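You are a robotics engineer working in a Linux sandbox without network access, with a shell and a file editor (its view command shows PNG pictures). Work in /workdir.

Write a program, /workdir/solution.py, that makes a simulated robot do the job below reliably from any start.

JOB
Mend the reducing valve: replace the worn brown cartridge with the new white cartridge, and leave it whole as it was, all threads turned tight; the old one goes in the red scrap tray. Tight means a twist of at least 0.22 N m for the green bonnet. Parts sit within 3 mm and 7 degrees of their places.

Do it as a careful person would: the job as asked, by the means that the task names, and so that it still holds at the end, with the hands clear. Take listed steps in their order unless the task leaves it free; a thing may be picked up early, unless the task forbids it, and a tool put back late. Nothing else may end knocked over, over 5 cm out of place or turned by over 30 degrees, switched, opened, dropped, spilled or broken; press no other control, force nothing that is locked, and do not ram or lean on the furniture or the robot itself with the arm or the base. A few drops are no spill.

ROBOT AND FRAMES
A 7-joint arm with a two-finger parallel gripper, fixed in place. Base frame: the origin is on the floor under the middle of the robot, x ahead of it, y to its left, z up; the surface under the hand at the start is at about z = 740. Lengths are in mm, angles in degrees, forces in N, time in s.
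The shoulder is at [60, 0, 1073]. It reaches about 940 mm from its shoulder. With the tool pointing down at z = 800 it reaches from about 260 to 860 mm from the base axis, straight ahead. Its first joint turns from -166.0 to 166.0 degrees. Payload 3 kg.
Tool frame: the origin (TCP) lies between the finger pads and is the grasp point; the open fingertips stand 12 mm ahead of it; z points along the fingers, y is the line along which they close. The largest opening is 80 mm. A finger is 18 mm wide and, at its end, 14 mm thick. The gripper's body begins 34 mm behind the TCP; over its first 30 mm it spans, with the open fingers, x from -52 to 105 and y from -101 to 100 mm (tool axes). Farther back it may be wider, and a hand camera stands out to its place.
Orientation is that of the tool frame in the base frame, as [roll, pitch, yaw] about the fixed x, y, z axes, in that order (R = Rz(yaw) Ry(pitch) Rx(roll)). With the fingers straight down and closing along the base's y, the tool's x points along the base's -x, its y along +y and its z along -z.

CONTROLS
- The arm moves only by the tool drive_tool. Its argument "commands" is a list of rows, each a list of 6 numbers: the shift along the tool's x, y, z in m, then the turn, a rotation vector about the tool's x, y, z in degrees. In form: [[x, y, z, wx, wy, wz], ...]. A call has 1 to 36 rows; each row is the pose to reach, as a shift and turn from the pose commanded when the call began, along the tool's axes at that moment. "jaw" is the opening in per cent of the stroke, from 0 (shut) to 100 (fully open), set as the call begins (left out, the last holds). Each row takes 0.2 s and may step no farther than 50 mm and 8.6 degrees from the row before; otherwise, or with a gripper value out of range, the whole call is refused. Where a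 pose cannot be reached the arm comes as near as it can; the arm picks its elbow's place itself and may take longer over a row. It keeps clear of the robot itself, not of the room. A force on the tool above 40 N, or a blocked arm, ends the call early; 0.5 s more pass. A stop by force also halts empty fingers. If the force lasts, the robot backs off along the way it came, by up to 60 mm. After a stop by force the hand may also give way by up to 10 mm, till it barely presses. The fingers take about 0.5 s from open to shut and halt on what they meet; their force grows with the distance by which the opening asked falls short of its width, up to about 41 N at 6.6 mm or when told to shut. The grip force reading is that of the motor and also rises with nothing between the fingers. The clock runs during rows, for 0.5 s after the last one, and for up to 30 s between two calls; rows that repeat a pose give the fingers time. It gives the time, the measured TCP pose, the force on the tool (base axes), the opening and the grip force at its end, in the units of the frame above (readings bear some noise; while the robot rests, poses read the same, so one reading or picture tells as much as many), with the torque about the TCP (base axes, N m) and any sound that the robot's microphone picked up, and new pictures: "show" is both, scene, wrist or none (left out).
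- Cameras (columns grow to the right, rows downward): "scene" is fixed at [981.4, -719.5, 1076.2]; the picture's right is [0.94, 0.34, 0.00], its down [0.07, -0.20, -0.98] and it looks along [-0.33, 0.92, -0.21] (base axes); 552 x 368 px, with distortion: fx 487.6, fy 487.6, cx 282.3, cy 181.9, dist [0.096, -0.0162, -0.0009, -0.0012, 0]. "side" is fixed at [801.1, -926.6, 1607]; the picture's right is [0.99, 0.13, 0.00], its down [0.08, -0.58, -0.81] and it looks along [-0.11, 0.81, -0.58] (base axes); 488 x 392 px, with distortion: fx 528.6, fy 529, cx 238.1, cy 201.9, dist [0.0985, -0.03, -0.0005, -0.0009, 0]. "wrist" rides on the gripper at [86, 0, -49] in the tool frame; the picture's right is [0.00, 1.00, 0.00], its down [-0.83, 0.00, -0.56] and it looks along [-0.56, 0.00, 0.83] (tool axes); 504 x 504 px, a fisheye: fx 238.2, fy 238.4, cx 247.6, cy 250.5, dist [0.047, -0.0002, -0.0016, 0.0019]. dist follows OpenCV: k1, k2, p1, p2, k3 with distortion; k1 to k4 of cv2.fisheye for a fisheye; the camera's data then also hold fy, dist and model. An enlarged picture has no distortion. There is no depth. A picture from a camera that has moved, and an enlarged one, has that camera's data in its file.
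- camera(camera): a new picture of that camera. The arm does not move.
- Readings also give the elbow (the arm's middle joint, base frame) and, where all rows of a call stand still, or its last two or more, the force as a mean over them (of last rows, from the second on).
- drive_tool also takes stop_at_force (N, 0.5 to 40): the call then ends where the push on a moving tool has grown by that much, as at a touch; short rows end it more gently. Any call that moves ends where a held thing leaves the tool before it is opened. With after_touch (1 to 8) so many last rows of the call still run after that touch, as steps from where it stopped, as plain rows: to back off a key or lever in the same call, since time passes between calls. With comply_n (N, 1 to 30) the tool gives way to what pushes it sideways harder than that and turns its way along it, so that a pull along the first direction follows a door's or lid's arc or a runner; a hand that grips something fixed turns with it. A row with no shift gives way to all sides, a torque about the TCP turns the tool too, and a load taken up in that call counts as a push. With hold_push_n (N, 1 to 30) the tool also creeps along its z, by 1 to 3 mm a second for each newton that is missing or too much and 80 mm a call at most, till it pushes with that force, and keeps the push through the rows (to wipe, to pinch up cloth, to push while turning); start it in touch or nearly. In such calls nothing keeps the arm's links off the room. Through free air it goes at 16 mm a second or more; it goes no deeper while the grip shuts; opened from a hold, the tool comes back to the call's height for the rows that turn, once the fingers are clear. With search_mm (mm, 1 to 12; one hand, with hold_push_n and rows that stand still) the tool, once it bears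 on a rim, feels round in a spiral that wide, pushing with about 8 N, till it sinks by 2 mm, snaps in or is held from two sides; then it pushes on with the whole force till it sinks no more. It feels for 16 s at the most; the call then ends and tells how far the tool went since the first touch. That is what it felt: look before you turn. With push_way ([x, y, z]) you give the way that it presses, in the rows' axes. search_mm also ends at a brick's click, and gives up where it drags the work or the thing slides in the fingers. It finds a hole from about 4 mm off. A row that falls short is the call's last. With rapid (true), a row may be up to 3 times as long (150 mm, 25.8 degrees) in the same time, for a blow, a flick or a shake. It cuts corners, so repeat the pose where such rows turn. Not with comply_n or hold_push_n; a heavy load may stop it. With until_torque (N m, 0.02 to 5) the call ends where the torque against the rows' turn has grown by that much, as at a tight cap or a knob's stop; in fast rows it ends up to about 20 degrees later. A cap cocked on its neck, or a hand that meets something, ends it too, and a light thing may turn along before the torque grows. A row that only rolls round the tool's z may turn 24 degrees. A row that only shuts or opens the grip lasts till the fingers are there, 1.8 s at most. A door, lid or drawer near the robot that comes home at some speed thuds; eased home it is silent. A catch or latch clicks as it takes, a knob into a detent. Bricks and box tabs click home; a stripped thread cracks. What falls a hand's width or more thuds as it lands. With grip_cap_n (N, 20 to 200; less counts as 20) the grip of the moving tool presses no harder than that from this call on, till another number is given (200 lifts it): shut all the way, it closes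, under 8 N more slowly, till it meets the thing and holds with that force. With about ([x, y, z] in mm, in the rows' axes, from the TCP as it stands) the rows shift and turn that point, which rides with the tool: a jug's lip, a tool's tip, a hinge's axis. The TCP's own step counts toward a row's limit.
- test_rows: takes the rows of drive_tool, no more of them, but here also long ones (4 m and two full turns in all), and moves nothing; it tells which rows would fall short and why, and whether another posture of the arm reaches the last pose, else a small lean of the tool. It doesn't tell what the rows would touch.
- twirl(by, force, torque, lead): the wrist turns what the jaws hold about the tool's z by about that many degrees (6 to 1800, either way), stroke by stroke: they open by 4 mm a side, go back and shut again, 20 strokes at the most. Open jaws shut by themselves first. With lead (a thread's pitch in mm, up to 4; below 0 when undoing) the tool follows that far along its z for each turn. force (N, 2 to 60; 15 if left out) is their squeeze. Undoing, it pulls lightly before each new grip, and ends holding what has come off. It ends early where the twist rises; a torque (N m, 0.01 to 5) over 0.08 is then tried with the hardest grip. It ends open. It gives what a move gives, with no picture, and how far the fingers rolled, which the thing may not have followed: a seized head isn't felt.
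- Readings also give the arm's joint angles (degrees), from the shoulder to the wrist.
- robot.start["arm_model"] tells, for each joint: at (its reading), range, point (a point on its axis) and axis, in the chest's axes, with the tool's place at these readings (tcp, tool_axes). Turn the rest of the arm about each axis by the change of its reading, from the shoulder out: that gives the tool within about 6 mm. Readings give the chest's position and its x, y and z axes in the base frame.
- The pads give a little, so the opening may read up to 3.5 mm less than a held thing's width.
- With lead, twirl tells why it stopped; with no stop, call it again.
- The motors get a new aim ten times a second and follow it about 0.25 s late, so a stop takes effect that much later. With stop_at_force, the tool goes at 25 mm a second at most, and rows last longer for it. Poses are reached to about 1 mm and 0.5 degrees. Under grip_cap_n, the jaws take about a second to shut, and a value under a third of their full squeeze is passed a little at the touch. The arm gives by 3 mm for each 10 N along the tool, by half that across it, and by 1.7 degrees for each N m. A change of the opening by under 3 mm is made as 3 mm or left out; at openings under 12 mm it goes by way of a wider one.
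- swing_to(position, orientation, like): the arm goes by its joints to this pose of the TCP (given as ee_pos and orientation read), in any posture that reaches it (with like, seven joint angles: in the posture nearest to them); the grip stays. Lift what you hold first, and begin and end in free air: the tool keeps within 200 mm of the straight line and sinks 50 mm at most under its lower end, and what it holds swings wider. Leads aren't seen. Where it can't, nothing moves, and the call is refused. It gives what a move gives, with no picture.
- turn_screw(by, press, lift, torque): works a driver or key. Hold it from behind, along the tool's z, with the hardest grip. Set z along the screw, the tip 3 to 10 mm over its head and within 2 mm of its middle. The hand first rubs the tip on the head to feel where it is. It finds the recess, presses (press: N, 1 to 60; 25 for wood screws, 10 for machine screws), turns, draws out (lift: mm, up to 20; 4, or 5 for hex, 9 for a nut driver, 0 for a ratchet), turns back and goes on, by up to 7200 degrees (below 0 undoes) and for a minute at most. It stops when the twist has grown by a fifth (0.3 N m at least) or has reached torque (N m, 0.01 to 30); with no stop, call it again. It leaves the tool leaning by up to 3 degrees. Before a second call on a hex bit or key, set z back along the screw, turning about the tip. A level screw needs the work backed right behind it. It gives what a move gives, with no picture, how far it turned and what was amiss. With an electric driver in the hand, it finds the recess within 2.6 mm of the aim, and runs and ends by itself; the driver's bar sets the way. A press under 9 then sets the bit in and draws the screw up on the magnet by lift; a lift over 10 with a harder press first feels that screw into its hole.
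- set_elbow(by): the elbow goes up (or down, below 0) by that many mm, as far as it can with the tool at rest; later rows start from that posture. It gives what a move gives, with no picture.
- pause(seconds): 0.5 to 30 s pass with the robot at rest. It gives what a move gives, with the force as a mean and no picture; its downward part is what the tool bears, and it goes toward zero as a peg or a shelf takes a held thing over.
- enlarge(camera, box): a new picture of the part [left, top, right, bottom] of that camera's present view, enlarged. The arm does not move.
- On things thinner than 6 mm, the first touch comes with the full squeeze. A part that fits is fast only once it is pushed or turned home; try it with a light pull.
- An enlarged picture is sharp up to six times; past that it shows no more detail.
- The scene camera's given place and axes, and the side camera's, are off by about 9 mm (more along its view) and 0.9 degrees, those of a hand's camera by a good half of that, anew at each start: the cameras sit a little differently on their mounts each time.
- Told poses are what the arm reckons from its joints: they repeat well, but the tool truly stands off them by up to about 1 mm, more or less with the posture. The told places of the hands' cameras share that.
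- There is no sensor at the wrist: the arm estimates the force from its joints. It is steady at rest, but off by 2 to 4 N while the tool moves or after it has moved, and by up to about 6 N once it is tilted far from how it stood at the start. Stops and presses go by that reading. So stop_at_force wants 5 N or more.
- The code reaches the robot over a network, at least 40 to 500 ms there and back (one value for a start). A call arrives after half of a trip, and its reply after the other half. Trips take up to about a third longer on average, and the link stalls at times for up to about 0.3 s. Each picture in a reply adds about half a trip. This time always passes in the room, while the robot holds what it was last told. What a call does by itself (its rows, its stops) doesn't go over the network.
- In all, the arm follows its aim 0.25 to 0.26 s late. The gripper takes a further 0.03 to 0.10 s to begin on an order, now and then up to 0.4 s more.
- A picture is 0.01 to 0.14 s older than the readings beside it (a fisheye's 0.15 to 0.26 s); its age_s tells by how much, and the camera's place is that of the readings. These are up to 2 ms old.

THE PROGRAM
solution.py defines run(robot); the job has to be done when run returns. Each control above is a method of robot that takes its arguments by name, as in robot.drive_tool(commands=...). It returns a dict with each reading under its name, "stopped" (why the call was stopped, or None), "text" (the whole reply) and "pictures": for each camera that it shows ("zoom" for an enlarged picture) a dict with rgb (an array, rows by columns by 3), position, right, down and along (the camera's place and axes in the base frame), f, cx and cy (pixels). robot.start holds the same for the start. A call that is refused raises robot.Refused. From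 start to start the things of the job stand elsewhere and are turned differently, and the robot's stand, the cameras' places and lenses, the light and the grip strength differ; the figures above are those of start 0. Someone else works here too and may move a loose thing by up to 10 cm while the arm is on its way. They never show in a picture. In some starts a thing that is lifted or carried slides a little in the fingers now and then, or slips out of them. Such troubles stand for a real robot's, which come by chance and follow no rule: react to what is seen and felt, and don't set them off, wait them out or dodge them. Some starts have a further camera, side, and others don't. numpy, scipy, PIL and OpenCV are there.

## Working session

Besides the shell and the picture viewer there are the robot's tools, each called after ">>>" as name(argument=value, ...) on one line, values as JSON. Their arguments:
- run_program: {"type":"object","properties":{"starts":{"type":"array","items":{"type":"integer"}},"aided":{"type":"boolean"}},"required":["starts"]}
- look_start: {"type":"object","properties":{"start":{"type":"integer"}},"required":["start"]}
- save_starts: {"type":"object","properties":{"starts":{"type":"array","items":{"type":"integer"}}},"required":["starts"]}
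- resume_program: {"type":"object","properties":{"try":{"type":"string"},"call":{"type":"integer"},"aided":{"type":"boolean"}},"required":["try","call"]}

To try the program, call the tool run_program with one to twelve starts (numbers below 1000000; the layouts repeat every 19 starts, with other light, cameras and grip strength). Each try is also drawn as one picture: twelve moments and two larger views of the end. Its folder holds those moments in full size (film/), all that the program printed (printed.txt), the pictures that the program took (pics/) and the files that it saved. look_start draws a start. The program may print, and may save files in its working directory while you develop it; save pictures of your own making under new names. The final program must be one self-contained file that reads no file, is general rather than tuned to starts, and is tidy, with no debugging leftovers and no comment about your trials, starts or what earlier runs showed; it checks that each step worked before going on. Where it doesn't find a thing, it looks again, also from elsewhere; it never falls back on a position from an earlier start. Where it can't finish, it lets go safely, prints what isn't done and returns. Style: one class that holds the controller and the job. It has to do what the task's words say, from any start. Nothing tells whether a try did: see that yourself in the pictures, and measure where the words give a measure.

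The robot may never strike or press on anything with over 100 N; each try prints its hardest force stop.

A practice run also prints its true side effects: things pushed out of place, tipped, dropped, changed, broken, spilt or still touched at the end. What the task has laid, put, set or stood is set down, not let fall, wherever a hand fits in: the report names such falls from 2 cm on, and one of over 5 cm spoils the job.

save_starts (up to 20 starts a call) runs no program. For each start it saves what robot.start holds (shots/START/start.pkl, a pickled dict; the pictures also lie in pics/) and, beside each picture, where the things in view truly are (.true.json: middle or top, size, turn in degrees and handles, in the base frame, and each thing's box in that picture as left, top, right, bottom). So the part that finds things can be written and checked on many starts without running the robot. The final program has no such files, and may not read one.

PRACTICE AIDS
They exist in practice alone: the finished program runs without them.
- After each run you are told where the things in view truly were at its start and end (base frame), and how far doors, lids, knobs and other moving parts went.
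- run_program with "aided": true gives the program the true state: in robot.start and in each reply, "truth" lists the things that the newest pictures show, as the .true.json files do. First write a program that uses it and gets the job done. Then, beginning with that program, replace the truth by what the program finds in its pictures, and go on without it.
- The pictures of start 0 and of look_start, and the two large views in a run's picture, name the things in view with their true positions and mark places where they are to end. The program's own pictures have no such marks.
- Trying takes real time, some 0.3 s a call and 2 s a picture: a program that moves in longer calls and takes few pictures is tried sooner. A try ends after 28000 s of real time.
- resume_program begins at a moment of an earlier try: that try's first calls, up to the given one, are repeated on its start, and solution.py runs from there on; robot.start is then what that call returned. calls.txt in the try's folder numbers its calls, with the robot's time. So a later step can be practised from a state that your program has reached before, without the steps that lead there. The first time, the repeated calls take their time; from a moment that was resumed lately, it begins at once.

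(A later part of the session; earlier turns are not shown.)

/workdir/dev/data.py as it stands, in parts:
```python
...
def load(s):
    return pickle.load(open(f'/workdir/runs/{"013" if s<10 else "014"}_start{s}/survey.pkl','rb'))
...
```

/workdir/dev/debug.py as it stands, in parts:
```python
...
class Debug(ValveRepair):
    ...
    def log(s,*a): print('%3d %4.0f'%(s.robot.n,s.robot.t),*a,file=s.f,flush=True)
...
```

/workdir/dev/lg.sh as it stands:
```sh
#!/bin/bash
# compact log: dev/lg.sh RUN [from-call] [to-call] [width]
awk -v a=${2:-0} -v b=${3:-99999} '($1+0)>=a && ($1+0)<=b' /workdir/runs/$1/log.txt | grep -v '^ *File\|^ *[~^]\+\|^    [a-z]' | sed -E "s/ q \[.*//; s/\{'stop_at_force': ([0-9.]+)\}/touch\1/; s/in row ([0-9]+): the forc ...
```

```bash
cd /workdir; dev/lg.sh 026_start6 155 290 230 | grep -v "stroke\|grip bonnet" | head -110; echo; grep -n -B3 -A14 "not at its place" runs/026_start8/log.txt | cut -c1-200 | head -40
```

```text
158 359 locate worn 1 [447.6 540.4 753.4] shift [0.1 0.4 0. ] score 0.71 true [448. 540. 753.] tilt 0 ERR [-0.4 0.4 0.4]
158 359 PICK new
160 364 locate new 1 [742.1 254. 749.4] shift [0.2 0.4 0. ] score 0.77 true [742. 253. 749.] tilt 0 ERR [0.1 1. 0.4]
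161 365 take new [742.1 254. 797.4] yaw 65 lean 0
164 370 grip new True 12.9 38.9 F [1.5, -0.3, 0.0] off [ 0.4 0.6 -0. ]
164 370 holds [ 0.7 48. 0. ]
165 373 SEAT new
166 375 drive {} 12 [727.5, 282.2, 891.8] [-180.0, 0.3, -111.9] F [1.6, 0.2, -0.5] M [0.05, 0.07, 0.13] gap 0.0 30.8 in row 5: the held thing left the tool; the commanded pose is now t 
166 375 LET_GO
168 377 !! in seat RuntimeError the new cartridge slipped
168 377 FIND new
168 377 EXAMINE new [727.5 282.2 775.4]
174 388 pose new at [727.5 282.2 775.4] -> [748. 221.1 782.2] slope 73 head 106 score 0.08 true [752. 203. 734.] tilt 123 ERR [-11. 42. 33.6] cpu 5.9
174 388 SURVEY
181 410 sightings new [745. 215. 780.6] [730. 482.5 835.6] [537.5 260. 780.6] [685. 495. 780.6] true [752. 203. 734.] tilt 123
181 410 EXAMINE new [745. 215. 780.6]
187 426 pose new at [745. 215. 780.6] -> [746.2 222.4 783.7] slope 127 head -72 score 0.46 true [752. 203. 734.] tilt 123 ERR [ 0.6 -0.3 13.6] cpu 6.0
187 426 PICK new
188 435 drive {'jaw': 51.25} 22 [750.1, 204.6, 847.0] [-179.9, 24.0, -2.5] F [1.1, 0.9, -1.3] M [-0.09, 0.01, 0.16] gap 40.9 0.0 ['out of reach, approached as far as the arm can: row 8 (row 8: the arm is stretched; short by 3.0 mm
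188 435 !! in pick RuntimeError the arm was stopped on its way
188 435 PICK new
189 436 drive {'jaw': 51.25} 16 [749.2, 203.7, 847.1] [179.8, 24.3, -3.5] F [2.3, -0.3, 0.5] M [0.01, 0.1, 0.12] gap 40.9 0.1 ['out of reach, approached as far as the arm can: row 2 (row 2: the arm is stretched; short by 2.0 mm an
189 436 !! in pick RuntimeError the arm was stopped on its way
189 436 PICK new
190 437 drive {'jaw': 51.25} 15 [747.4, 203.3, 846.8] [180.0, 25.2, -5.5] F [0.5, 0.4, -1.0] M [-0.1, -0.15, 0.15] gap 40.9 0.0 ['out of reach, approached as far as the arm can: row 2 (row 2: the arm is stretched; short by 3.0 mm 
190 437 !! in pick RuntimeError the arm was stopped on its way
190 437 PICK new
191 439 drive {'jaw': 51.25} 15 [746.9, 202.3, 846.7] [-179.7, 25.9, -7.8] F [0.6, 0.4, 0.1] M [-0.11, -0.15, 0.18] gap 40.9 0.1 ['out of reach, approached as far as the arm can: row 2 (row 2: the arm is stretched; short by 3.0 mm
191 439 !! in pick RuntimeError the arm was stopped on its way
191 439 PICK new
192 440 drive {'jaw': 51.25} 15 [747.6, 200.8, 847.0] [179.9, 26.7, -12.3] F [1.7, 1.4, -0.2] M [0.0, 0.27, 0.09] gap 40.9 0.1 ['out of reach, approached as far as the arm can: row 3 (row 3: the arm is stretched; short by 5.0 mm a
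192 440 !! in pick RuntimeError the arm was stopped on its way
192 440 PICK new
194 444 locate new 1 [745.6 223.7 783.7] shift [-0.6 1.3 0. ] score 0.40 true [752. 203. 734.] tilt 123 ERR [ 0.1 1. 13.6]
195 446 take new [759. 182.7 764. ] yaw 108 lean 28
198 452 drive touch7.0 24 [759.5, 182.0, 789.7] [-179.8, 28.0, -72.1] F [1.8, -2.1, 0.6] M [0.01, 0.35, 0.41] gap 31.1 0.5 r9h 
200 456 !! in pick RuntimeError the fingers missed the new cartridge
200 456 FIND new
200 456 EXAMINE new [752.1 204. 768. ]
206 467 pose new at [752.1 204. 768. ] -> [743. 223. 782.2] slope 122 head -71 score 0.65 true [750. 202. 732.] tilt 122 ERR [ 0.4 0.3 17. ] cpu 5.8
206 467 PICK new
208 477 locate new 1 [743.9 222.9 782.2] shift [ 0.9 -0.1 -0. ] score 0.68 true [750. 202. 732.] tilt 122 ERR [ 1.3 0.2 17. ]
209 479 take new [760.9 175. 765.1] yaw -71 lean -50
212 490 grip new False 7.4 38.9 F [0.3, -1.9, 1.2] off [ 0.3 -0.9 0.7]
214 494 !! in pick RuntimeError the fingers missed the new cartridge
214 494 FIND new
214 494 EXAMINE new [751.3 202.2 768.3]
220 505 pose new at [751.3 202.2 768.3] -> [729.8 217.8 800.3] slope 137 head -77 score 0.09 true [717. 306. 733.] tilt 71 ERR [ 16.9 -105.4 25.3] cpu 6.1
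220 505 SURVEY
227 528 sightings new [700. 295. 780.6] [730. 482.5 835.6] [685. 495. 780.6] [537.5 260. 780.6] true [717. 306. 733.] tilt 71
227 528 EXAMINE new [700. 295. 780.6]
233 544 pose new at [700. 295. 780.6] -> [701.8 286.9 762.9] slope 71 head 53 score 0.75 true [717. 306. 733.] tilt 71 ERR [-0.3 0.5 16.3] cpu 6.0
233 544 PICK new
235 554 locate new 1 [702. 286.4 762.9] shift [ 0.2 -0.5 -0. ] score 0.74 true [717. 306. 733.] tilt 71 ERR [-0.1 -0. 16.3]
236 556 take new [729.5 322.6 778.4] yaw 53 lean 0
239 562 grip new True 12.4 39.4 F [1.0, 1.2, -0.8] off [ 0.7 -0.2 0. ]
239 562 holds [ 0.1 48.3 71.2]
240 564 PARK
240 564 SET_DOWN [775. 262.5 749.4] 110.2 45.0
242 572 drive touch7.0 15 [772.3, 271.6, 801.8] [-179.9, 45.0, -69.8] F [0.7, -2.0, -1.3] M [0.08, 0.21, 0.38] gap 12.7 38.9 r10 
244 575 FIND new
244 575 EXAMINE new [775. 262.5 771.9]
250 587 pose new at [775. 262.5 771.9] -> [771.6 273.7 749.5] slope 0 head 150 score 0.80 true [771. 274. 749.] tilt 0 ERR [ 0.6 -0.3 0.5] cpu 0.5
250 587 PICK new
252 591 locate new 1 [771.8 274. 749.4] shift [0.3 0.3 0. ] score 0.76 true [771. 274. 749.] tilt 0 ERR [ 0.8 -0. 0.4]
253 593 take new [771.8 274. 797.4] yaw 66 lean 0
257 599 grip new True 12.9 39.2 F [1.6, 0.7, -0.4] off [ 0.3 0.6 -0. ]
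257 599 holds [ 0.7 48. 0. ]
258 602 SEAT new
260 605 locate body 1 [643.9 431. 749.4] shift [ 0.4 -0.8 0. ] score 0.52 true [644. 431. 749.] tilt 0 ERR [-0.1 -0. 0.4]
261 605 hold new [ 0.7 48. 0. ] -> [ 0.6 46.8 -0.1] score 0.61 gap 12.9 true [643. 432. 843.] tilt 0 ERR [ 0. -0.9 1.3]
263 614 drive touch25 29 [644.1, 432.5, 850.3] [-179.8, 0.3, -98.6] F [-1.5, -1.9, 0.9] M [0.1, 0.16, 0.15] gap 12.9 39.0 r29 
264 616 FIND new
264 616 EXAMINE new [643.6 431.7 829.4]
270 627 pose new at [643.6 431.7 829.4] -> [644.4 431.8 803.5] slope 0 head 30 score 0.62 true [645. 432. 803.] tilt 0 ERR [-0.5 -0.1 0.5] cpu 0.5
270 627 MEASURE_VALVE
270 627 locate body 3 [644.2 432.4 755.6] shift [0.7 0.7 6.2] score 0.24 true [644. 431. 749.] tilt 0 ERR [0.2 1.4 6.6]
270 627 SECURE new
270 627 PRESS new
272 637 drive touch28 20 [644.6, 432.0, 867.3] [-179.6, 0.3, -98.4] F [1.1, -2.0, 2.8] M [-0.08, 0.12, 0.25] gap 0.0 30.8 r19 
273 639 PICK slip
275 644 locate slip 1 [742.5 169.8 749.4] shift [3.6 7.3 0. ] score 0.73 true [743. 170. 749.] tilt 0 ERR [-0.5 -0.2 0.4]
277 646 locate slip 1 [742.9 169.7 749.4] shift [ 0.3 -0.1 0. ] score 0.71 true [743. 170. 749.] tilt 0 ERR [-0.1 -0.3 0.4]
278 647 take slip [742.9 169.7 762.9] yaw 58 lean 0
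282 655 grip slip True 43.7 38.9 F [0.0, 0.9, 0.6] off [ 0.1 0.7 -0.4]
282 655 holds [ 0.7 13.1 0. ]
283 657 SEAT slip
285 662 locate body 1 [644.5 431.5 749.4] shift [ 0.9 -0.2 0. ] score 0.53 true [644. 431. 749.] tilt 0 ERR [0.5 0.5 0.4]
286 662 hold slip [ 0.7 13.1 0. ] -> [ 0.6 12. 0.3] score 0.55 gap 43.7 true [644. 431. 872.] tilt 0 ERR [-0.7 -0.5 1.1]
288 670 drive touch7 25 [644.0, 433.3, 843.0] [-180.0, 0.3, -98.4] F [1.2, -0.9, -0.3] M [0.11, 0.3, 0.23] gap 43.7 39.0 r24 
289 671 FIND slip
289 671 EXAMINE slip [643.6 431.7 835.4]

140-224  488 SECURE spring
141-224  488 PICK cup
142-226  494  locate cup 1 [464.2 316.1 749.2] shift [-12.2   4.    0. ] score 0.09 true [450. 357. 749.] tilt 0 ERR [ 14.2 -40.9   0.2]
143:226  494 !! in pick RuntimeError the spring cup is not at its place
144-226  494 FIND cup
145-226  494 EXAMINE cup [476.4 312.1 759.3]
146-232  504  pose cup at [476.4 312.1 759.3] -> [461.2 350.7 762. ] slope 60 head -136 score 0.15 true [450. 357. 749.] tilt 0 ERR [  5.  -12.4  -1.3] cpu 4.1
147-232  504 SURVEY
148-239  523  sightings cup [450.  352.5 761.3] [647.5 372.5 761.3] [642.5 335.  816.3] [660.  205.  761.3] true [450. 357. 749.] tilt 0
149-239  523 EXAMINE cup [450.  352.5 761.3]
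150-245  538  pose cup at [450.  352.5 761.3] -> [451.3 357.4 749. ] slope 0 head 159 score 0.77 true [450. 357. 749.] tilt 0 ERR [1.2 0.4 0. ] cpu 0.3
151-245  538 FIND spring
152-245  538 EXAMINE spring [645.6 221.  852.8]
153-251  550  pose spring at [645.6 221.  852.9] -> [646.6 220.6 833.9] slope 1 head -137 score 0.60 true [646. 221. 835.] tilt 0 ERR [ 0.3 -0.6 -1.3] cpu 0.2
154-251  550 MEASURE_VALVE
155-251  550  locate body 3 [645.4 220.9 749. ] shift [-0.1 -0.1 -0.2] score 0.59 true [644. 222. 749.] tilt 0 ERR [ 1.4 -1.1 -0. ]
156-251  550 SECURE spring
157-251  550 PICK cup
```

```bash
cd /workdir; dev/lg.sh 026_start0 0 999 200 | grep "pose\|locate body 3\|hold \|drive\|!!\|MEASURE" | cut -c1-200
```

```text
 17 32 drive touch7.0 16 [762.9, 155.8, 935.5] [179.9, 0.1, -122.6] F [-1.1, 1.1, -0.2] M [-0.05, 0.0, -0.13] gap 0.0 29.1 r13 
 24 49 pose new at [ 907.5 -132.5 780.7] -> [ 911.7 -137.9 750.3] slope 0 head -132 score 0.50 true [ 911. -138. 749.] tilt 0 ERR [0.7 0. 1.2] cpu 5.2
 32 72 drive {} 15 [762.6, 155.8, 939.2] [179.9, 0.0, -122.4] F [0.9, 1.3, -3.5] M [-0.08, 0.04, -0.21] gap 33.0 41.1 ['heard: pop']
 35 80 drive touch7.0 15 [688.0, 38.5, 763.5] [-180.0, 0.1, -131.4] F [-0.5, 1.6, 0.8] M [-0.11, 0.1, -0.11] gap 33.0 41.0 r12 
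 50 108 drive touch7.0 15 [624.5, 100.8, 762.3] [180.0, -0.1, -139.8] F [-0.7, 1.2, 0.5] M [-0.11, -0.18, -0.26] gap 45.6 40.7 r11 
 94 206 drive touch7.0 15 [762.5, -25.4, 817.5] [-179.9, -0.2, -136.9] F [-1.5, 0.4, 0.5] M [-0.04, -0.02, -0.03] gap 43.2 41.1 r13 
109 233 drive touch7.0 15 [575.0, 161.6, 763.4] [179.7, 0.0, -117.6] F [0.5, 1.6, 1.6] M [-0.21, 0.08, -0.09] gap 31.8 41.2 r12 
124 262 drive touch7.0 15 [637.5, 24.6, 778.7] [180.0, 0.1, -147.6] F [-0.4, 1.4, 1.6] M [-0.07, -0.02, 0.01] gap 24.6 41.3 r12 
138 290 drive touch7.0 15 [812.2, -112.2, 763.1] [-179.8, 0.1, 156.6] F [1.0, 1.4, 0.9] M [-0.26, 0.18, 0.01] gap 43.7 41.3 r12 
154 322 drive touch7.0 15 [550.6, 302.8, 801.3] [180.0, -0.1, -103.5] F [-1.4, 1.0, 2.0] M [-0.24, -0.13, 0.1] gap 12.7 41.2 r11 
168 353 drive touch7.0 15 [486.7, 161.5, 797.5] [179.9, 27.9, -114.1] F [-1.7, 2.7, 0.1] M [-0.33, -0.23, -0.12] gap 13.0 41.5 r10 
183 372 hold new [ 0.1 47.8 0. ] -> [ 0.1 46.8 -0.2] score 0.52 gap 13.0 true [761. 157. 842.] tilt 0 ERR [ 0.4 -0.9 2. ]
185 380 drive touch25 29 [762.5, 157.0, 851.3] [-179.9, 0.3, -122.5] F [-4.9, 2.4, 3.6] M [-0.33, -0.21, 0.04] gap 13.0 41.2 r29 
192 391 pose new at [761.5 156.7 829.5] -> [763.2 156.2 803.4] slope 0 head -144 score 0.67 true [763. 157. 803.] tilt 0 ERR [ 0.2 -0.8 0.4] cpu 0.5
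192 391 MEASURE_VALVE
192 391 locate body 3 [762.8 156.8 755.3] shift [1.3 0.1 5.8] score 0.20 true [762. 157. 749.] tilt 0 ERR [ 0.8 -0.2 6.3]
194 400 drive touch28 20 [763.2, 156.6, 867.5] [-179.8, 0.2, -122.3] F [-2.8, 1.1, 5.1] M [-0.31, -0.04, 0.01] gap 0.0 29.7 r18 
206 420 hold slip [ 0.7 12.7 0. ] -> [ 0.7 12. 0.3] score 0.51 gap 43.7 true [762. 157. 870.] tilt 0 ERR [ 0.5 -0.7 1. ]
209 428 drive touch7 25 [762.9, 157.5, 843.0] [-180.0, 0.2, -122.6] F [-1.7, 1.6, 2.6] M [-0.21, -0.07, -0.09] gap 43.7 40.8 r22 
216 439 pose slip at [761.5 156.7 835.5] -> [763.1 156.3 830.4] slope 0 head 174 score 0.63 true [762. 157. 830.] tilt 0 ERR [ 1.1 -0.7 0.2] cpu 0.2
216 439 MEASURE_VALVE
216 439 locate body 3 [763.2 156.3 749.4] shift [ 1.6 -0.4 -0.1] score 0.53 true [762. 157. 749.] tilt 0 ERR [ 1.2 -0.7 0.4]
227 458 hold spring [ 0.2 29.3 0. ] -> [ 0.2 29.5 -0. ] score 0.43 gap 24.5 true [764. 157. 870.] tilt 0 ERR [-1.1 -1.9 0.5]
230 465 drive touch7 21 [762.9, 156.5, 864.6] [-180.0, -0.2, -122.7] F [-0.8, 0.3, 0.8] M [-0.13, -0.1, -0.07] gap 24.5 40.5 r20 
237 475 pose spring at [763.2 156.3 853.1] -> [764.4 155.4 834.6] slope 2 head 118 score 0.55 true [763. 157. 835.] tilt 0 ERR [ 1.2 -1.1 -0.8] cpu 2.0
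237 475 MEASURE_VALVE
237 475 locate body 3 [763. 156. 749.1] shift [-0.1 -0.3 -0.4] score 0.59 true [762. 157. 749.] tilt 0 ERR [ 1. -1. 0.1]
247 495 hold cup [ 0.3 13.3 0. ] -> [ 0.3 12.3 0.1] score 0.54 gap 31.8 true [763. 157. 886.] tilt 0 ERR [-0.4 -1.4 1.4]
250 500 drive touch7 12 [764.3, 156.3, 883.5] [179.8, 0.1, -122.4] F [0.7, 2.3, 0.0] M [-0.24, 0.16, -0.14] gap 31.8 41.1 r7h 
252 502 hold cup [ 0.3 12.3 0.1] -> [ 0.4 12.3 0.3] score 0.53 gap 31.8 true [764. 156. 885.] tilt 0 ERR [-0.1 -0.8 1.6]
254 506 drive touch7 12 [764.7, 157.6, 883.5] [179.9, 0.1, -122.4] F [-0.9, 1.2, 0.2] M [-0.21, 0.05, 0.0] gap 31.8 40.8 r7h 
256 508 hold cup [ 0.4 12.3 0.3] -> [ 0.4 11. 0.3] score 0.36 gap 31.8 true [765. 158. 884.] tilt 5 ERR [-0.2 -1.3 4.3]
259 513 drive touch7 12 [763.8, 155.7, 879.4] [-179.8, 0.5, -122.4] F [-0.6, 0.1, 0.6] M [-0.03, -0.07, -0.1] gap 31.8 40.4 r8h 
261 515 hold cup [ 0.4 11. 0.3] -> [ 0.4 11.1 0.4] score 0.37 gap 31.8 true [764. 156. 883.] tilt 4 ERR [-1. -1.7 3.5]
263 519 drive touch7 12 [763.5, 157.4, 878.9] [-179.7, 0.7, -122.3] F [-0.2, 1.9, 1.0] M [-0.23, 0.04, -0.02] gap 31.8 40.4 r10 
270 529 pose cup at [763.9 156.3 875.6] -> [764.6 156.9 865.5] slope 0 head -130 score 0.62 true [764. 157. 865.] tilt 0 ERR [ 0.6 -0.2 0.4] cpu 0.3
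270 529 MEASURE_VALVE
270 529 locate body 3 [763. 156.2 749. ] shift [-0. 0.2 -0.5] score 0.51 true [762. 157. 749.] tilt 0 ERR [ 1. -0.8 0. ]
281 549 hold bonnet [-0.2 68.5 0. ] -> [-0.2 67.3 -0. ] score 0.37 gap 42.6 true [762. 156. 901.] tilt 1 ERR [ 0.6 -0.4 2. ]
291 570 pose bonnet at [763. 156.2 872.5] -> [758.6 156.3 828. ] slope 13 head 2 score 0.27 true [769. 156. 819.] tilt 10 ERR [0.3 0.7 2.6] cpu 8.4
304 605 pose bonnet at [822.5 142.5 845.4] -> [769.1 158. 881.5] slope 133 head -38 score 0.12 true [770. 156. 819.] tilt 10 ERR [ 27.3 -20. -8. ] cpu 8.3
310 621 pose bonnet at [763. 156.2 864.5] -> [762.1 155. 827.2] slope 10 head 7 score 0.54 true [770. 156. 819.] tilt 10 ERR [ 0.6 -0. 3.1] cpu 8.2
310 621 MEASURE_VALVE
310 621 locate body 3 [762.3 156.9 725.9] shift [ -0.7 0.6 -23.6] score 0.12 true [762. 157. 749.] tilt 0 ERR [ 0.3 -0.1 -23.1]
320 652 hold bonnet [ 0.1 67.7 0. ] -> [ 0.1 67.3 -0.2] score 0.26 gap 42.5 true [763. 155. 901.] tilt 0 ERR [-0.1 0.5 0.9]
330 673 pose bonnet at [763. 156.2 872.5] -> [762.5 156.4 824.1] slope 0 head -162 score 0.61 true [762. 157. 823.] tilt 0 ERR [ 0.5 -0.6 1.1] cpu 0.6
330 673 MEASURE_VALVE
330 673 locate body 3 [759.1 152.5 737.8] shift [ -4. -3.7 -11.7] score 0.12 true [762. 157. 749.] tilt 0 ERR [ -2.9 -4.5 -11.2]
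338 689 drive {'until_torque': 0.45999999999999996} 12 [760.8, 157.6, 891.3] [180.0, 0.0, 132.4] F [-4.0, 2.1, -1.4] M [-0.16, 0.02, -0.06] gap 43.4 40.7 
342 698 drive {'until_torque': 0.45999999999999996} 12 [761.4, 157.0, 890.1] [180.0, 0.1, 132.2] F [-2.3, -0.2, 1.1] M [-0.14, 0.29, -0.13] gap 43.4 40.8 
346 708 drive {'until_torque': 0.45999999999999996} 12 [761.6, 156.7, 889.0] [180.0, 0.1, 132.6] F [1.7, 2.7, 0.1] M [-0.4, 0.02, -0.01] gap 43.4 40.9 
350 718 drive {'until_torque': 0.45999999999999996} 12 [761.7, 156.6, 887.1] [179.8, 0.1, 132.6] F [-1.1, 0.4, -0.2] M [-0.2, -0.22, -0.07] gap 44.0 40.7 
354 727 drive {'until_torque': 0.45999999999999996} 12 [761.8, 156.6, 886.4] [179.9, 0.1, 132.6] F [0.5, 1.8, -1.2] M [-0.43, -0.12, -0.17] gap 43.4 40.9 
358 736 drive {'until_torque': 0.45999999999999996} 12 [762.1, 156.1, 884.6] [180.0, -0.1, 132.4] F [1.5, -1.9, -1.1] M [-0.09, -0.01, -0.03] gap 44.0 41.4 
362 744 drive {'until_torque': 0.45999999999999996} 6 [761.9, 156.7, 884.4] [-179.9, 0.2, -117.4] F [-0.7, 0.6, -2.2] M [-0.06, -0.01, -0.13] gap 44.0 41.0 
363 750 drive {'until_torque': 0.3} 36 [761.9, 156.7, 883.7] [180.0, 0.2, -179.4] F [-1.7, 1.0, 0.6] M [-0.03, -0.13, -0.14] gap 44.0 40.6 in row 22: the torque grew by the amount asked; the commanded
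371 761 pose bonnet at [763. 156.2 864.5] -> [762.7 156.1 816.5] slope 0 head -162 score 0.51 true [762. 156. 815.] tilt 0 ERR [0.6 0. 1.5] cpu 8.3
371 761 MEASURE_VALVE
371 761 locate body 3 [758.6 151.9 737.7] shift [ -3.1 -4.7 -11.8] score 0.10 true [762. 156. 749.] tilt 0 ERR [ -3.4 -4.1 -11.3]
382 788 hold scale [ 0. 13.6 0. ] -> [ 0. 13.1 0.3] score 0.56 gap 45.6 true [761. 156. 929.] tilt 0 ERR [ 0.2 -0.2 1. ]
385 795 drive touch7 21 [762.4, 156.9, 907.9] [-180.0, 0.6, -122.6] F [0.9, 1.9, 1.4] M [-0.32, 0.15, -0.03] gap 45.6 41.3 r19 
392 806 pose scale at [761.7 156.5 898. ] -> [762.9 156.5 894.1] slope 1 head -165 score 0.66 true [762. 157. 893.] tilt 0 ERR [ 0.8 -0.5 0.8] cpu 0.2
392 806 MEASURE_VALVE
392 806 locate body 3 [762.5 156.3 750.4] shift [ 0.8 -0.2 0.9] score 0.51 true [762. 156. 749.] tilt 0 ERR [0.5 0.3 1.4]
403 825 hold knob [-0. 13.3 0. ] -> [-0. 12.5 0.2] score 0.53 gap 33.0 true [762. 156. 929.] tilt 0 ERR [ 0.4 -0.4 1.3]
405 830 drive touch25 19 [762.8, 156.9, 924.5] [-180.0, 0.1, -122.6] F [-0.4, 3.4, 0.6] M [-0.48, 0.02, 0.0] gap 33.1 40.8 r14 
407 832 hold knob [-0. 12.5 0.2] -> [-0. 12.1 0.4] score 0.39 gap 33.1 true [763. 156. 927.] tilt 2 ERR [-0.2 -0.3 2. ]
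410 838 drive touch25 19 [763.0, 157.3, 922.8] [179.9, 0.5, -122.2] F [-1.5, 1.9, -0.9] M [-0.22, 0.02, 0.02] gap 33.1 40.7 r14 
412 840 hold knob [-0. 12.1 0.4] -> [ 0. 12.2 0.6] score 0.40 gap 33.1 true [763. 157. 929.] tilt 1 ERR [ 0.1 -0.8 1.3]
422 858 pose knob at [762.5 156.3 913.5] -> [762.6 156.3 904.6] slope 0 head 47 score 0.75 true [762. 157. 904.] tilt 0 ERR [ 0.6 -0.6 0.6] cpu 0.3
422 858 MEASURE_VALVE
422 858 locate body 3 [762.6 156.5 749.8] shift [0.1 0.1 0.3] score 0.39 true [762. 156. 749.] tilt 0 ERR [0.6 0.5 0.8]
424 868 drive touch28 20 [762.9, 156.1, 935.5] [-179.8, 0.2, -122.2] F [-7.1, -0.7, 25.4] M [-0.27, 0.36, -0.01] gap 0.0 30.8 ['heard: snap']
```

```bash
cd /workdir; ls runs/026_start4 | head -80 | tr '\n' ' '; python3 - <<'EOF'
import cv2,glob,numpy as np
fs=['runs/026_start4/f230_pose_spring.jpg','runs/026_start0/f237_pose_spring.jpg','runs/026_start6/f187_pose_new.jpg','runs/026_start0/f291_pose_bonnet.jpg']
cv2.imwrite('pics/m.png',np.vstack([cv2.imread(f) for f in fs]))
EOF
```

```text
calls.txt e024_new.pkl e178_new.pkl e203_slip.pkl e211_spring.pkl e224_spring.pkl e230_spring.pkl e241_spring.pkl e253_spring.pkl e264_spring.pkl e277_spring.pkl e283_spring.pkl e295_spring.pkl e308_spring.pkl e314_spring.pkl e326_spring.pkl e339_spring.pkl e345_spring.pkl e357_spring.pkl e370_spring.pkl e376_spring.pkl e387_spring.pkl e398_spring.pkl e409_spring.pkl e422_spring.pkl e436_spring.pkl e449_spring.pkl e460_spring.pkl e473_spring.pkl e479_spring.pkl f024_pose_new.jpg f026_body.jpg f039_knob.jpg f041_body.jpg f053_scale.jpg f055_body.jpg f098_bonnet.jpg f100_body.jpg f113_cup.jpg f115_body.jpg f127_spring.jpg f129_body.jpg f142_slip.jpg f144_body.jpg f158_worn.jpg f160_new.jpg f167_body.jpg f168_hold_new.jpg f178_body.jpg f178_pose_new.jpg f185_slip.jpg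 f193_body.jpg f194_hold_slip.jpg f203_body.jpg f203_pose_slip.jpg f205_spring.jpg f211_pose_spring.jpg f224_pose_spring.jpg f230_body.jpg f230_pose_spring.jpg f241_body.jpg f241_pose_spring.jpg f253_body.jpg f253_pose_spring.jpg f264_pose_spring.jpg f277_pose_spring.jpg f283_body.jpg f283_pose_spring.jpg f295_pose_spring.jpg f308_pose_spring.jpg f314_body.jpg f314_pose_spring.jpg f326_pose_spring.jpg f339_pose_spring.jpg f345_body.jpg f345_pose_spring.jpg f357_pose_spring.jpg f370_pose_spring.jpg f376_body.jpg f376_pose_spring.jpg 
```

View /workdir/pics/m.png

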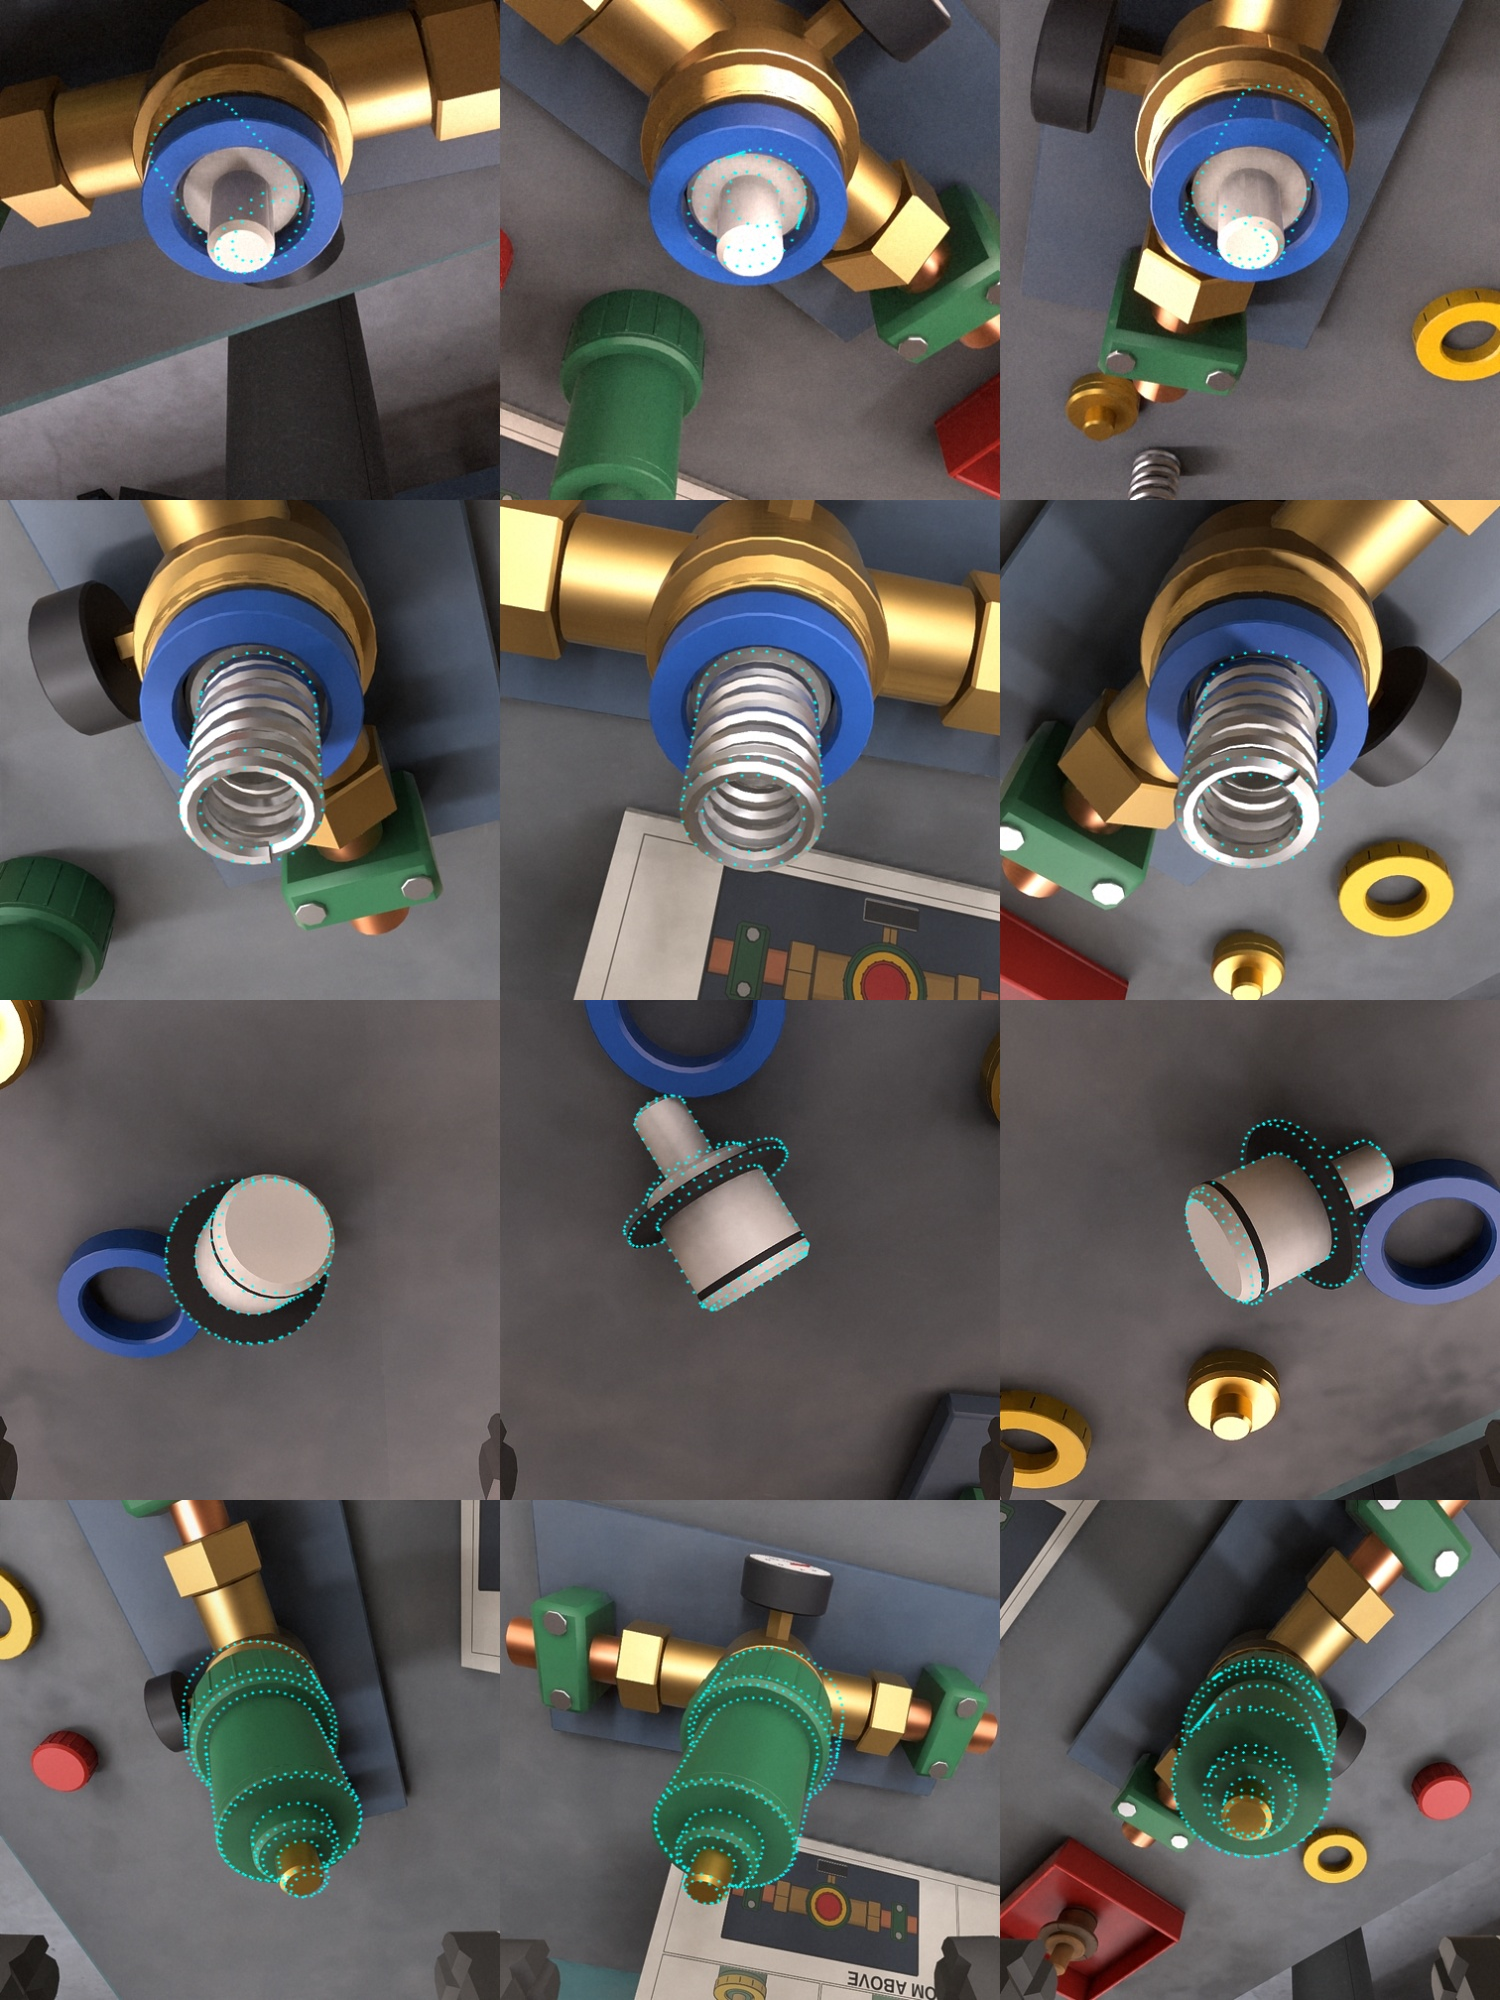

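```bash
cd /workdir; python3 - <<'EOF'
import pickle,types
d=pickle.load(open('runs/026_start6/e187_new.pkl','rb')); print(d['truth']); print(d['result'])
d=pickle.load(open('runs/026_start6/e233_new.pkl','rb')); print(d['truth']); print(d['result'])
print([v.rgb.shape for v in d['views']],[round(v.scale,1) for v in d['views']])
EOF
du -sh runs; df -h /workdir | tail -1; head -c 1500 runs/026_start6/printed.txt
```

```text
{'name': 'white cartridge', 'centre': [752.0, 203.0, 768.0], 'size': [45.0, 45.0, 52.0], 'yaw': 13.0, 'tilt': 123, 'foot_top_z': [734.0, 803.0]}
(0.4561254767828163, array([746.19904603, 222.43072248, 783.7050564 ]), array([ 0.24738131, -0.75890785, -0.60237975]))
{'name': 'white cartridge', 'centre': [717.0, 306.0, 771.0], 'size': [45.0, 45.0, 52.0], 'yaw': -61.0, 'tilt': 71, 'foot_top_z': [733.0, 809.0]}
(0.7458243209956508, array([701.80441915, 286.89025763, 762.91210859]), array([0.5732677 , 0.75339627, 0.32211521]))
[(504, 504, 3), (504, 504, 3), (504, 504, 3)] [np.float64(4.3), np.float64(4.3), np.float64(4.3)]
1.3G	runs
/dev/vda        252G  2.7G   79G   4% /
Setback: the new cartridge slipped.
Setback: the arm was stopped on its way.
Setback: the arm was stopped on its way.
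Setback: the arm was stopped on its way.
Setback: the arm was stopped on its way.
Setback: the arm was stopped on its way.
Setback: the fingers missed the new cartridge.
Setback: the fingers missed the new cartridge.
Done: the new cartridge is in, the valve is whole and tight, and the worn one is in the tray.
```

```bash
cd /workdir; cat > dev/st.py <<'EOF'
import sys,glob,re,collections
for f in sorted(sum([glob.glob(f'/workdir/runs/{a}_*/log.txt') for a in sys.argv[1:]],[])):
    L=open(f).read().split('\n'); out=[]; cur=None
    for l in L:
        m=re.search(r'SEAT (\w+)',l)
        if m: cur=[m.group(1),0]; out.append(cur)
        if ' hold ' in l and cur: cur[1]+=1
    sb=[re.sub(r'.*RuntimeError (the )?','',l) for l in L if '!! in' in l and 'RuntimeError' in l]
    sb=[s for i,s in enumerate(sb) if i==0 or s!=sb[i-1]]
    print(f.split('/')[-2],' '.join(f'{a}{b}' for a,b in out),'|','; '.join(sb)[:300],'|',[l for l in L if 'END' in l][:1], 'MOVED' if any('MOVED' in l for l in L) else '')
EOF
python3 dev/st.py 026; grep -h "MOVED" runs/026_*/log.txt; grep -h "hold knob\|hold cup\|hold new" runs/026_*/log.txt | cut -c1-170 | sed -E 's/ +/ /g'
```

```text
026_start0 new1 slip1 spring1 cup4 bonnet1 bonnet1 scale1 knob3 |  | ['426  871 END real 1139 cpu 61'] 
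026_start2 new1 slip1 spring1 cup1 bonnet1 scale1 knob1 |  | ['363  759 END real 973 cpu 20'] 
026_start4 new1 slip1 | spring is not at its place; fingers missed the spring | ['486 1050 END real 1128 cpu 82'] 
026_start5 new1 slip1 spring1 cup1 bonnet1 scale1 knob2 |  | ['374  828 END real 1022 cpu 19'] 
026_start6 new0 new1 slip1 spring1 cup1 bonnet1 scale1 knob1 | new cartridge slipped; arm was stopped on its way; fingers missed the new cartridge | ['444 1001 END real 1228 cpu 55'] 
026_start8 new1 slip1 spring1 cup1 bonnet1 scale1 knob1 | spring cup is not at its place | ['387  834 END real 1061 cpu 26'] 
183 372 hold new [ 0.1 47.8 0. ] -> [ 0.1 46.8 -0.2] score 0.52 gap 13.0 true [761. 157. 842.] tilt 0 ERR [ 0.4 -0.9 2. ]
247 495 hold cup [ 0.3 13.3 0. ] -> [ 0.3 12.3 0.1] score 0.54 gap 31.8 true [763. 157. 886.] tilt 0 ERR [-0.4 -1.4 1.4]
252 502 hold cup [ 0.3 12.3 0.1] -> [ 0.4 12.3 0.3] score 0.53 gap 31.8 true [764. 156. 885.] tilt 0 ERR [-0.1 -0.8 1.6]
256 508 hold cup [ 0.4 12.3 0.3] -> [ 0.4 11. 0.3] score 0.36 gap 31.8 true [765. 158. 884.] tilt 5 ERR [-0.2 -1.3 4.3]
261 515 hold cup [ 0.4 11. 0.3] -> [ 0.4 11.1 0.4] score 0.37 gap 31.8 true [764. 156. 883.] tilt 4 ERR [-1. -1.7 3.5]
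403 825 hold knob [-0. 13.3 0. ] -> [-0. 12.5 0.2] score 0.53 gap 33.0 true [762. 156. 929.] tilt 0 ERR [ 0.4 -0.4 1.3]
407 832 hold knob [-0. 12.5 0.2] -> [-0. 12.1 0.4] score 0.39 gap 33.1 true [763. 156. 927.] tilt 2 ERR [-0.2 -0.3 2. ]
412 840 hold knob [-0. 12.1 0.4] -> [ 0. 12.2 0.6] score 0.40 gap 33.1 true [763. 157. 929.] tilt 1 ERR [ 0.1 -0.8 1.3]
182 387 hold new [ 0. 47.7 0. ] -> [ 0. 47.7 0. ] score 0.65 gap 12.8 true [657. 166. 842.] tilt 1 ERR [0.7 1. 1. ]
247 516 hold cup [ 0.6 13.7 0. ] -> [ 0.6 13.8 -0. ] score 0.54 gap 31.9 true [657. 166. 887.] tilt 0 ERR [ 1.4 0.5 -0.2]
350 728 hold knob [-0.1 13.4 0. ] -> [-0.1 13. 0.1] score 0.50 gap 33.0 true [657. 166. 929.] tilt 0 ERR [0.9 0.5 0.9]
168 351 hold new [ 0.5 48.8 0. ] -> [ 0.5 48. -0.1] score 0.44 gap 12.7 true [525. 253. 843.] tilt 0 ERR [-0.4 -1.1 0.6]
184 418 hold new [ 0.2 47.9 0. ] -> [ 0.1 47.3 -0.1] score 0.45 gap 13.0 true [734. 241. 842.] tilt 1 ERR [-0.4 -0. 0.5]
250 558 hold cup [ 0.5 13.5 0. ] -> [ 0.5 13.1 0. ] score 0.44 gap 32.2 true [734. 242. 886.] tilt 0 ERR [-0.4 -0.4 0.5]
356 785 hold knob [ 0.5 13.7 0. ] -> [ 0.4 12.9 0.2] score 0.54 gap 33.1 true [735. 242. 930.] tilt 0 ERR [-1.2 -1. 0.6]
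360 794 hold knob [ 0.4 12.9 0.2] -> [ 0.4 13.3 0.2] score 0.36 gap 33.1 true [735. 242. 928.] tilt 5 ERR [-1.3 -1. 1.6]
261 605 hold new [ 0.7 48. 0. ] -> [ 0.6 46.8 -0.1] score 0.61 gap 12.9 true [643. 432. 843.] tilt 0 ERR [ 0. -0.9 1.3]
326 743 hold cup [-0.2 14. 0. ] -> [-0.2 13.2 0.1] score 0.62 gap 32.0 true [644. 432. 886.] tilt 0 ERR [-0.7 -0.9 1.3]
431 967 hold knob [-0.2 14. 0. ] -> [-0.2 13.2 0.1] score 0.62 gap 32.9 true [644. 431. 929.] tilt 0 ERR [-0.7 -0.5 1.3]
170 374 hold new [-0.3 47.6 0. ] -> [-0.5 47.1 -0.1] score 0.76 gap 12.7 true [644. 220. 842.] tilt 0 ERR [0.6 0. 0.6]
262 571 hold cup [ 0.1 13.3 0. ] -> [ 0. 12.6 0. ] score 0.70 gap 31.5 true [645. 220. 887.] tilt 1 ERR [1.1 0.3 0.9]
373 800 hold knob [-0.2 13.3 0. ] -> [-0.2 12.9 0.1] score 0.73 gap 33.1 true [644. 220. 928.] tilt 0 ERR [ 1.4 -0.2 0.6]
```

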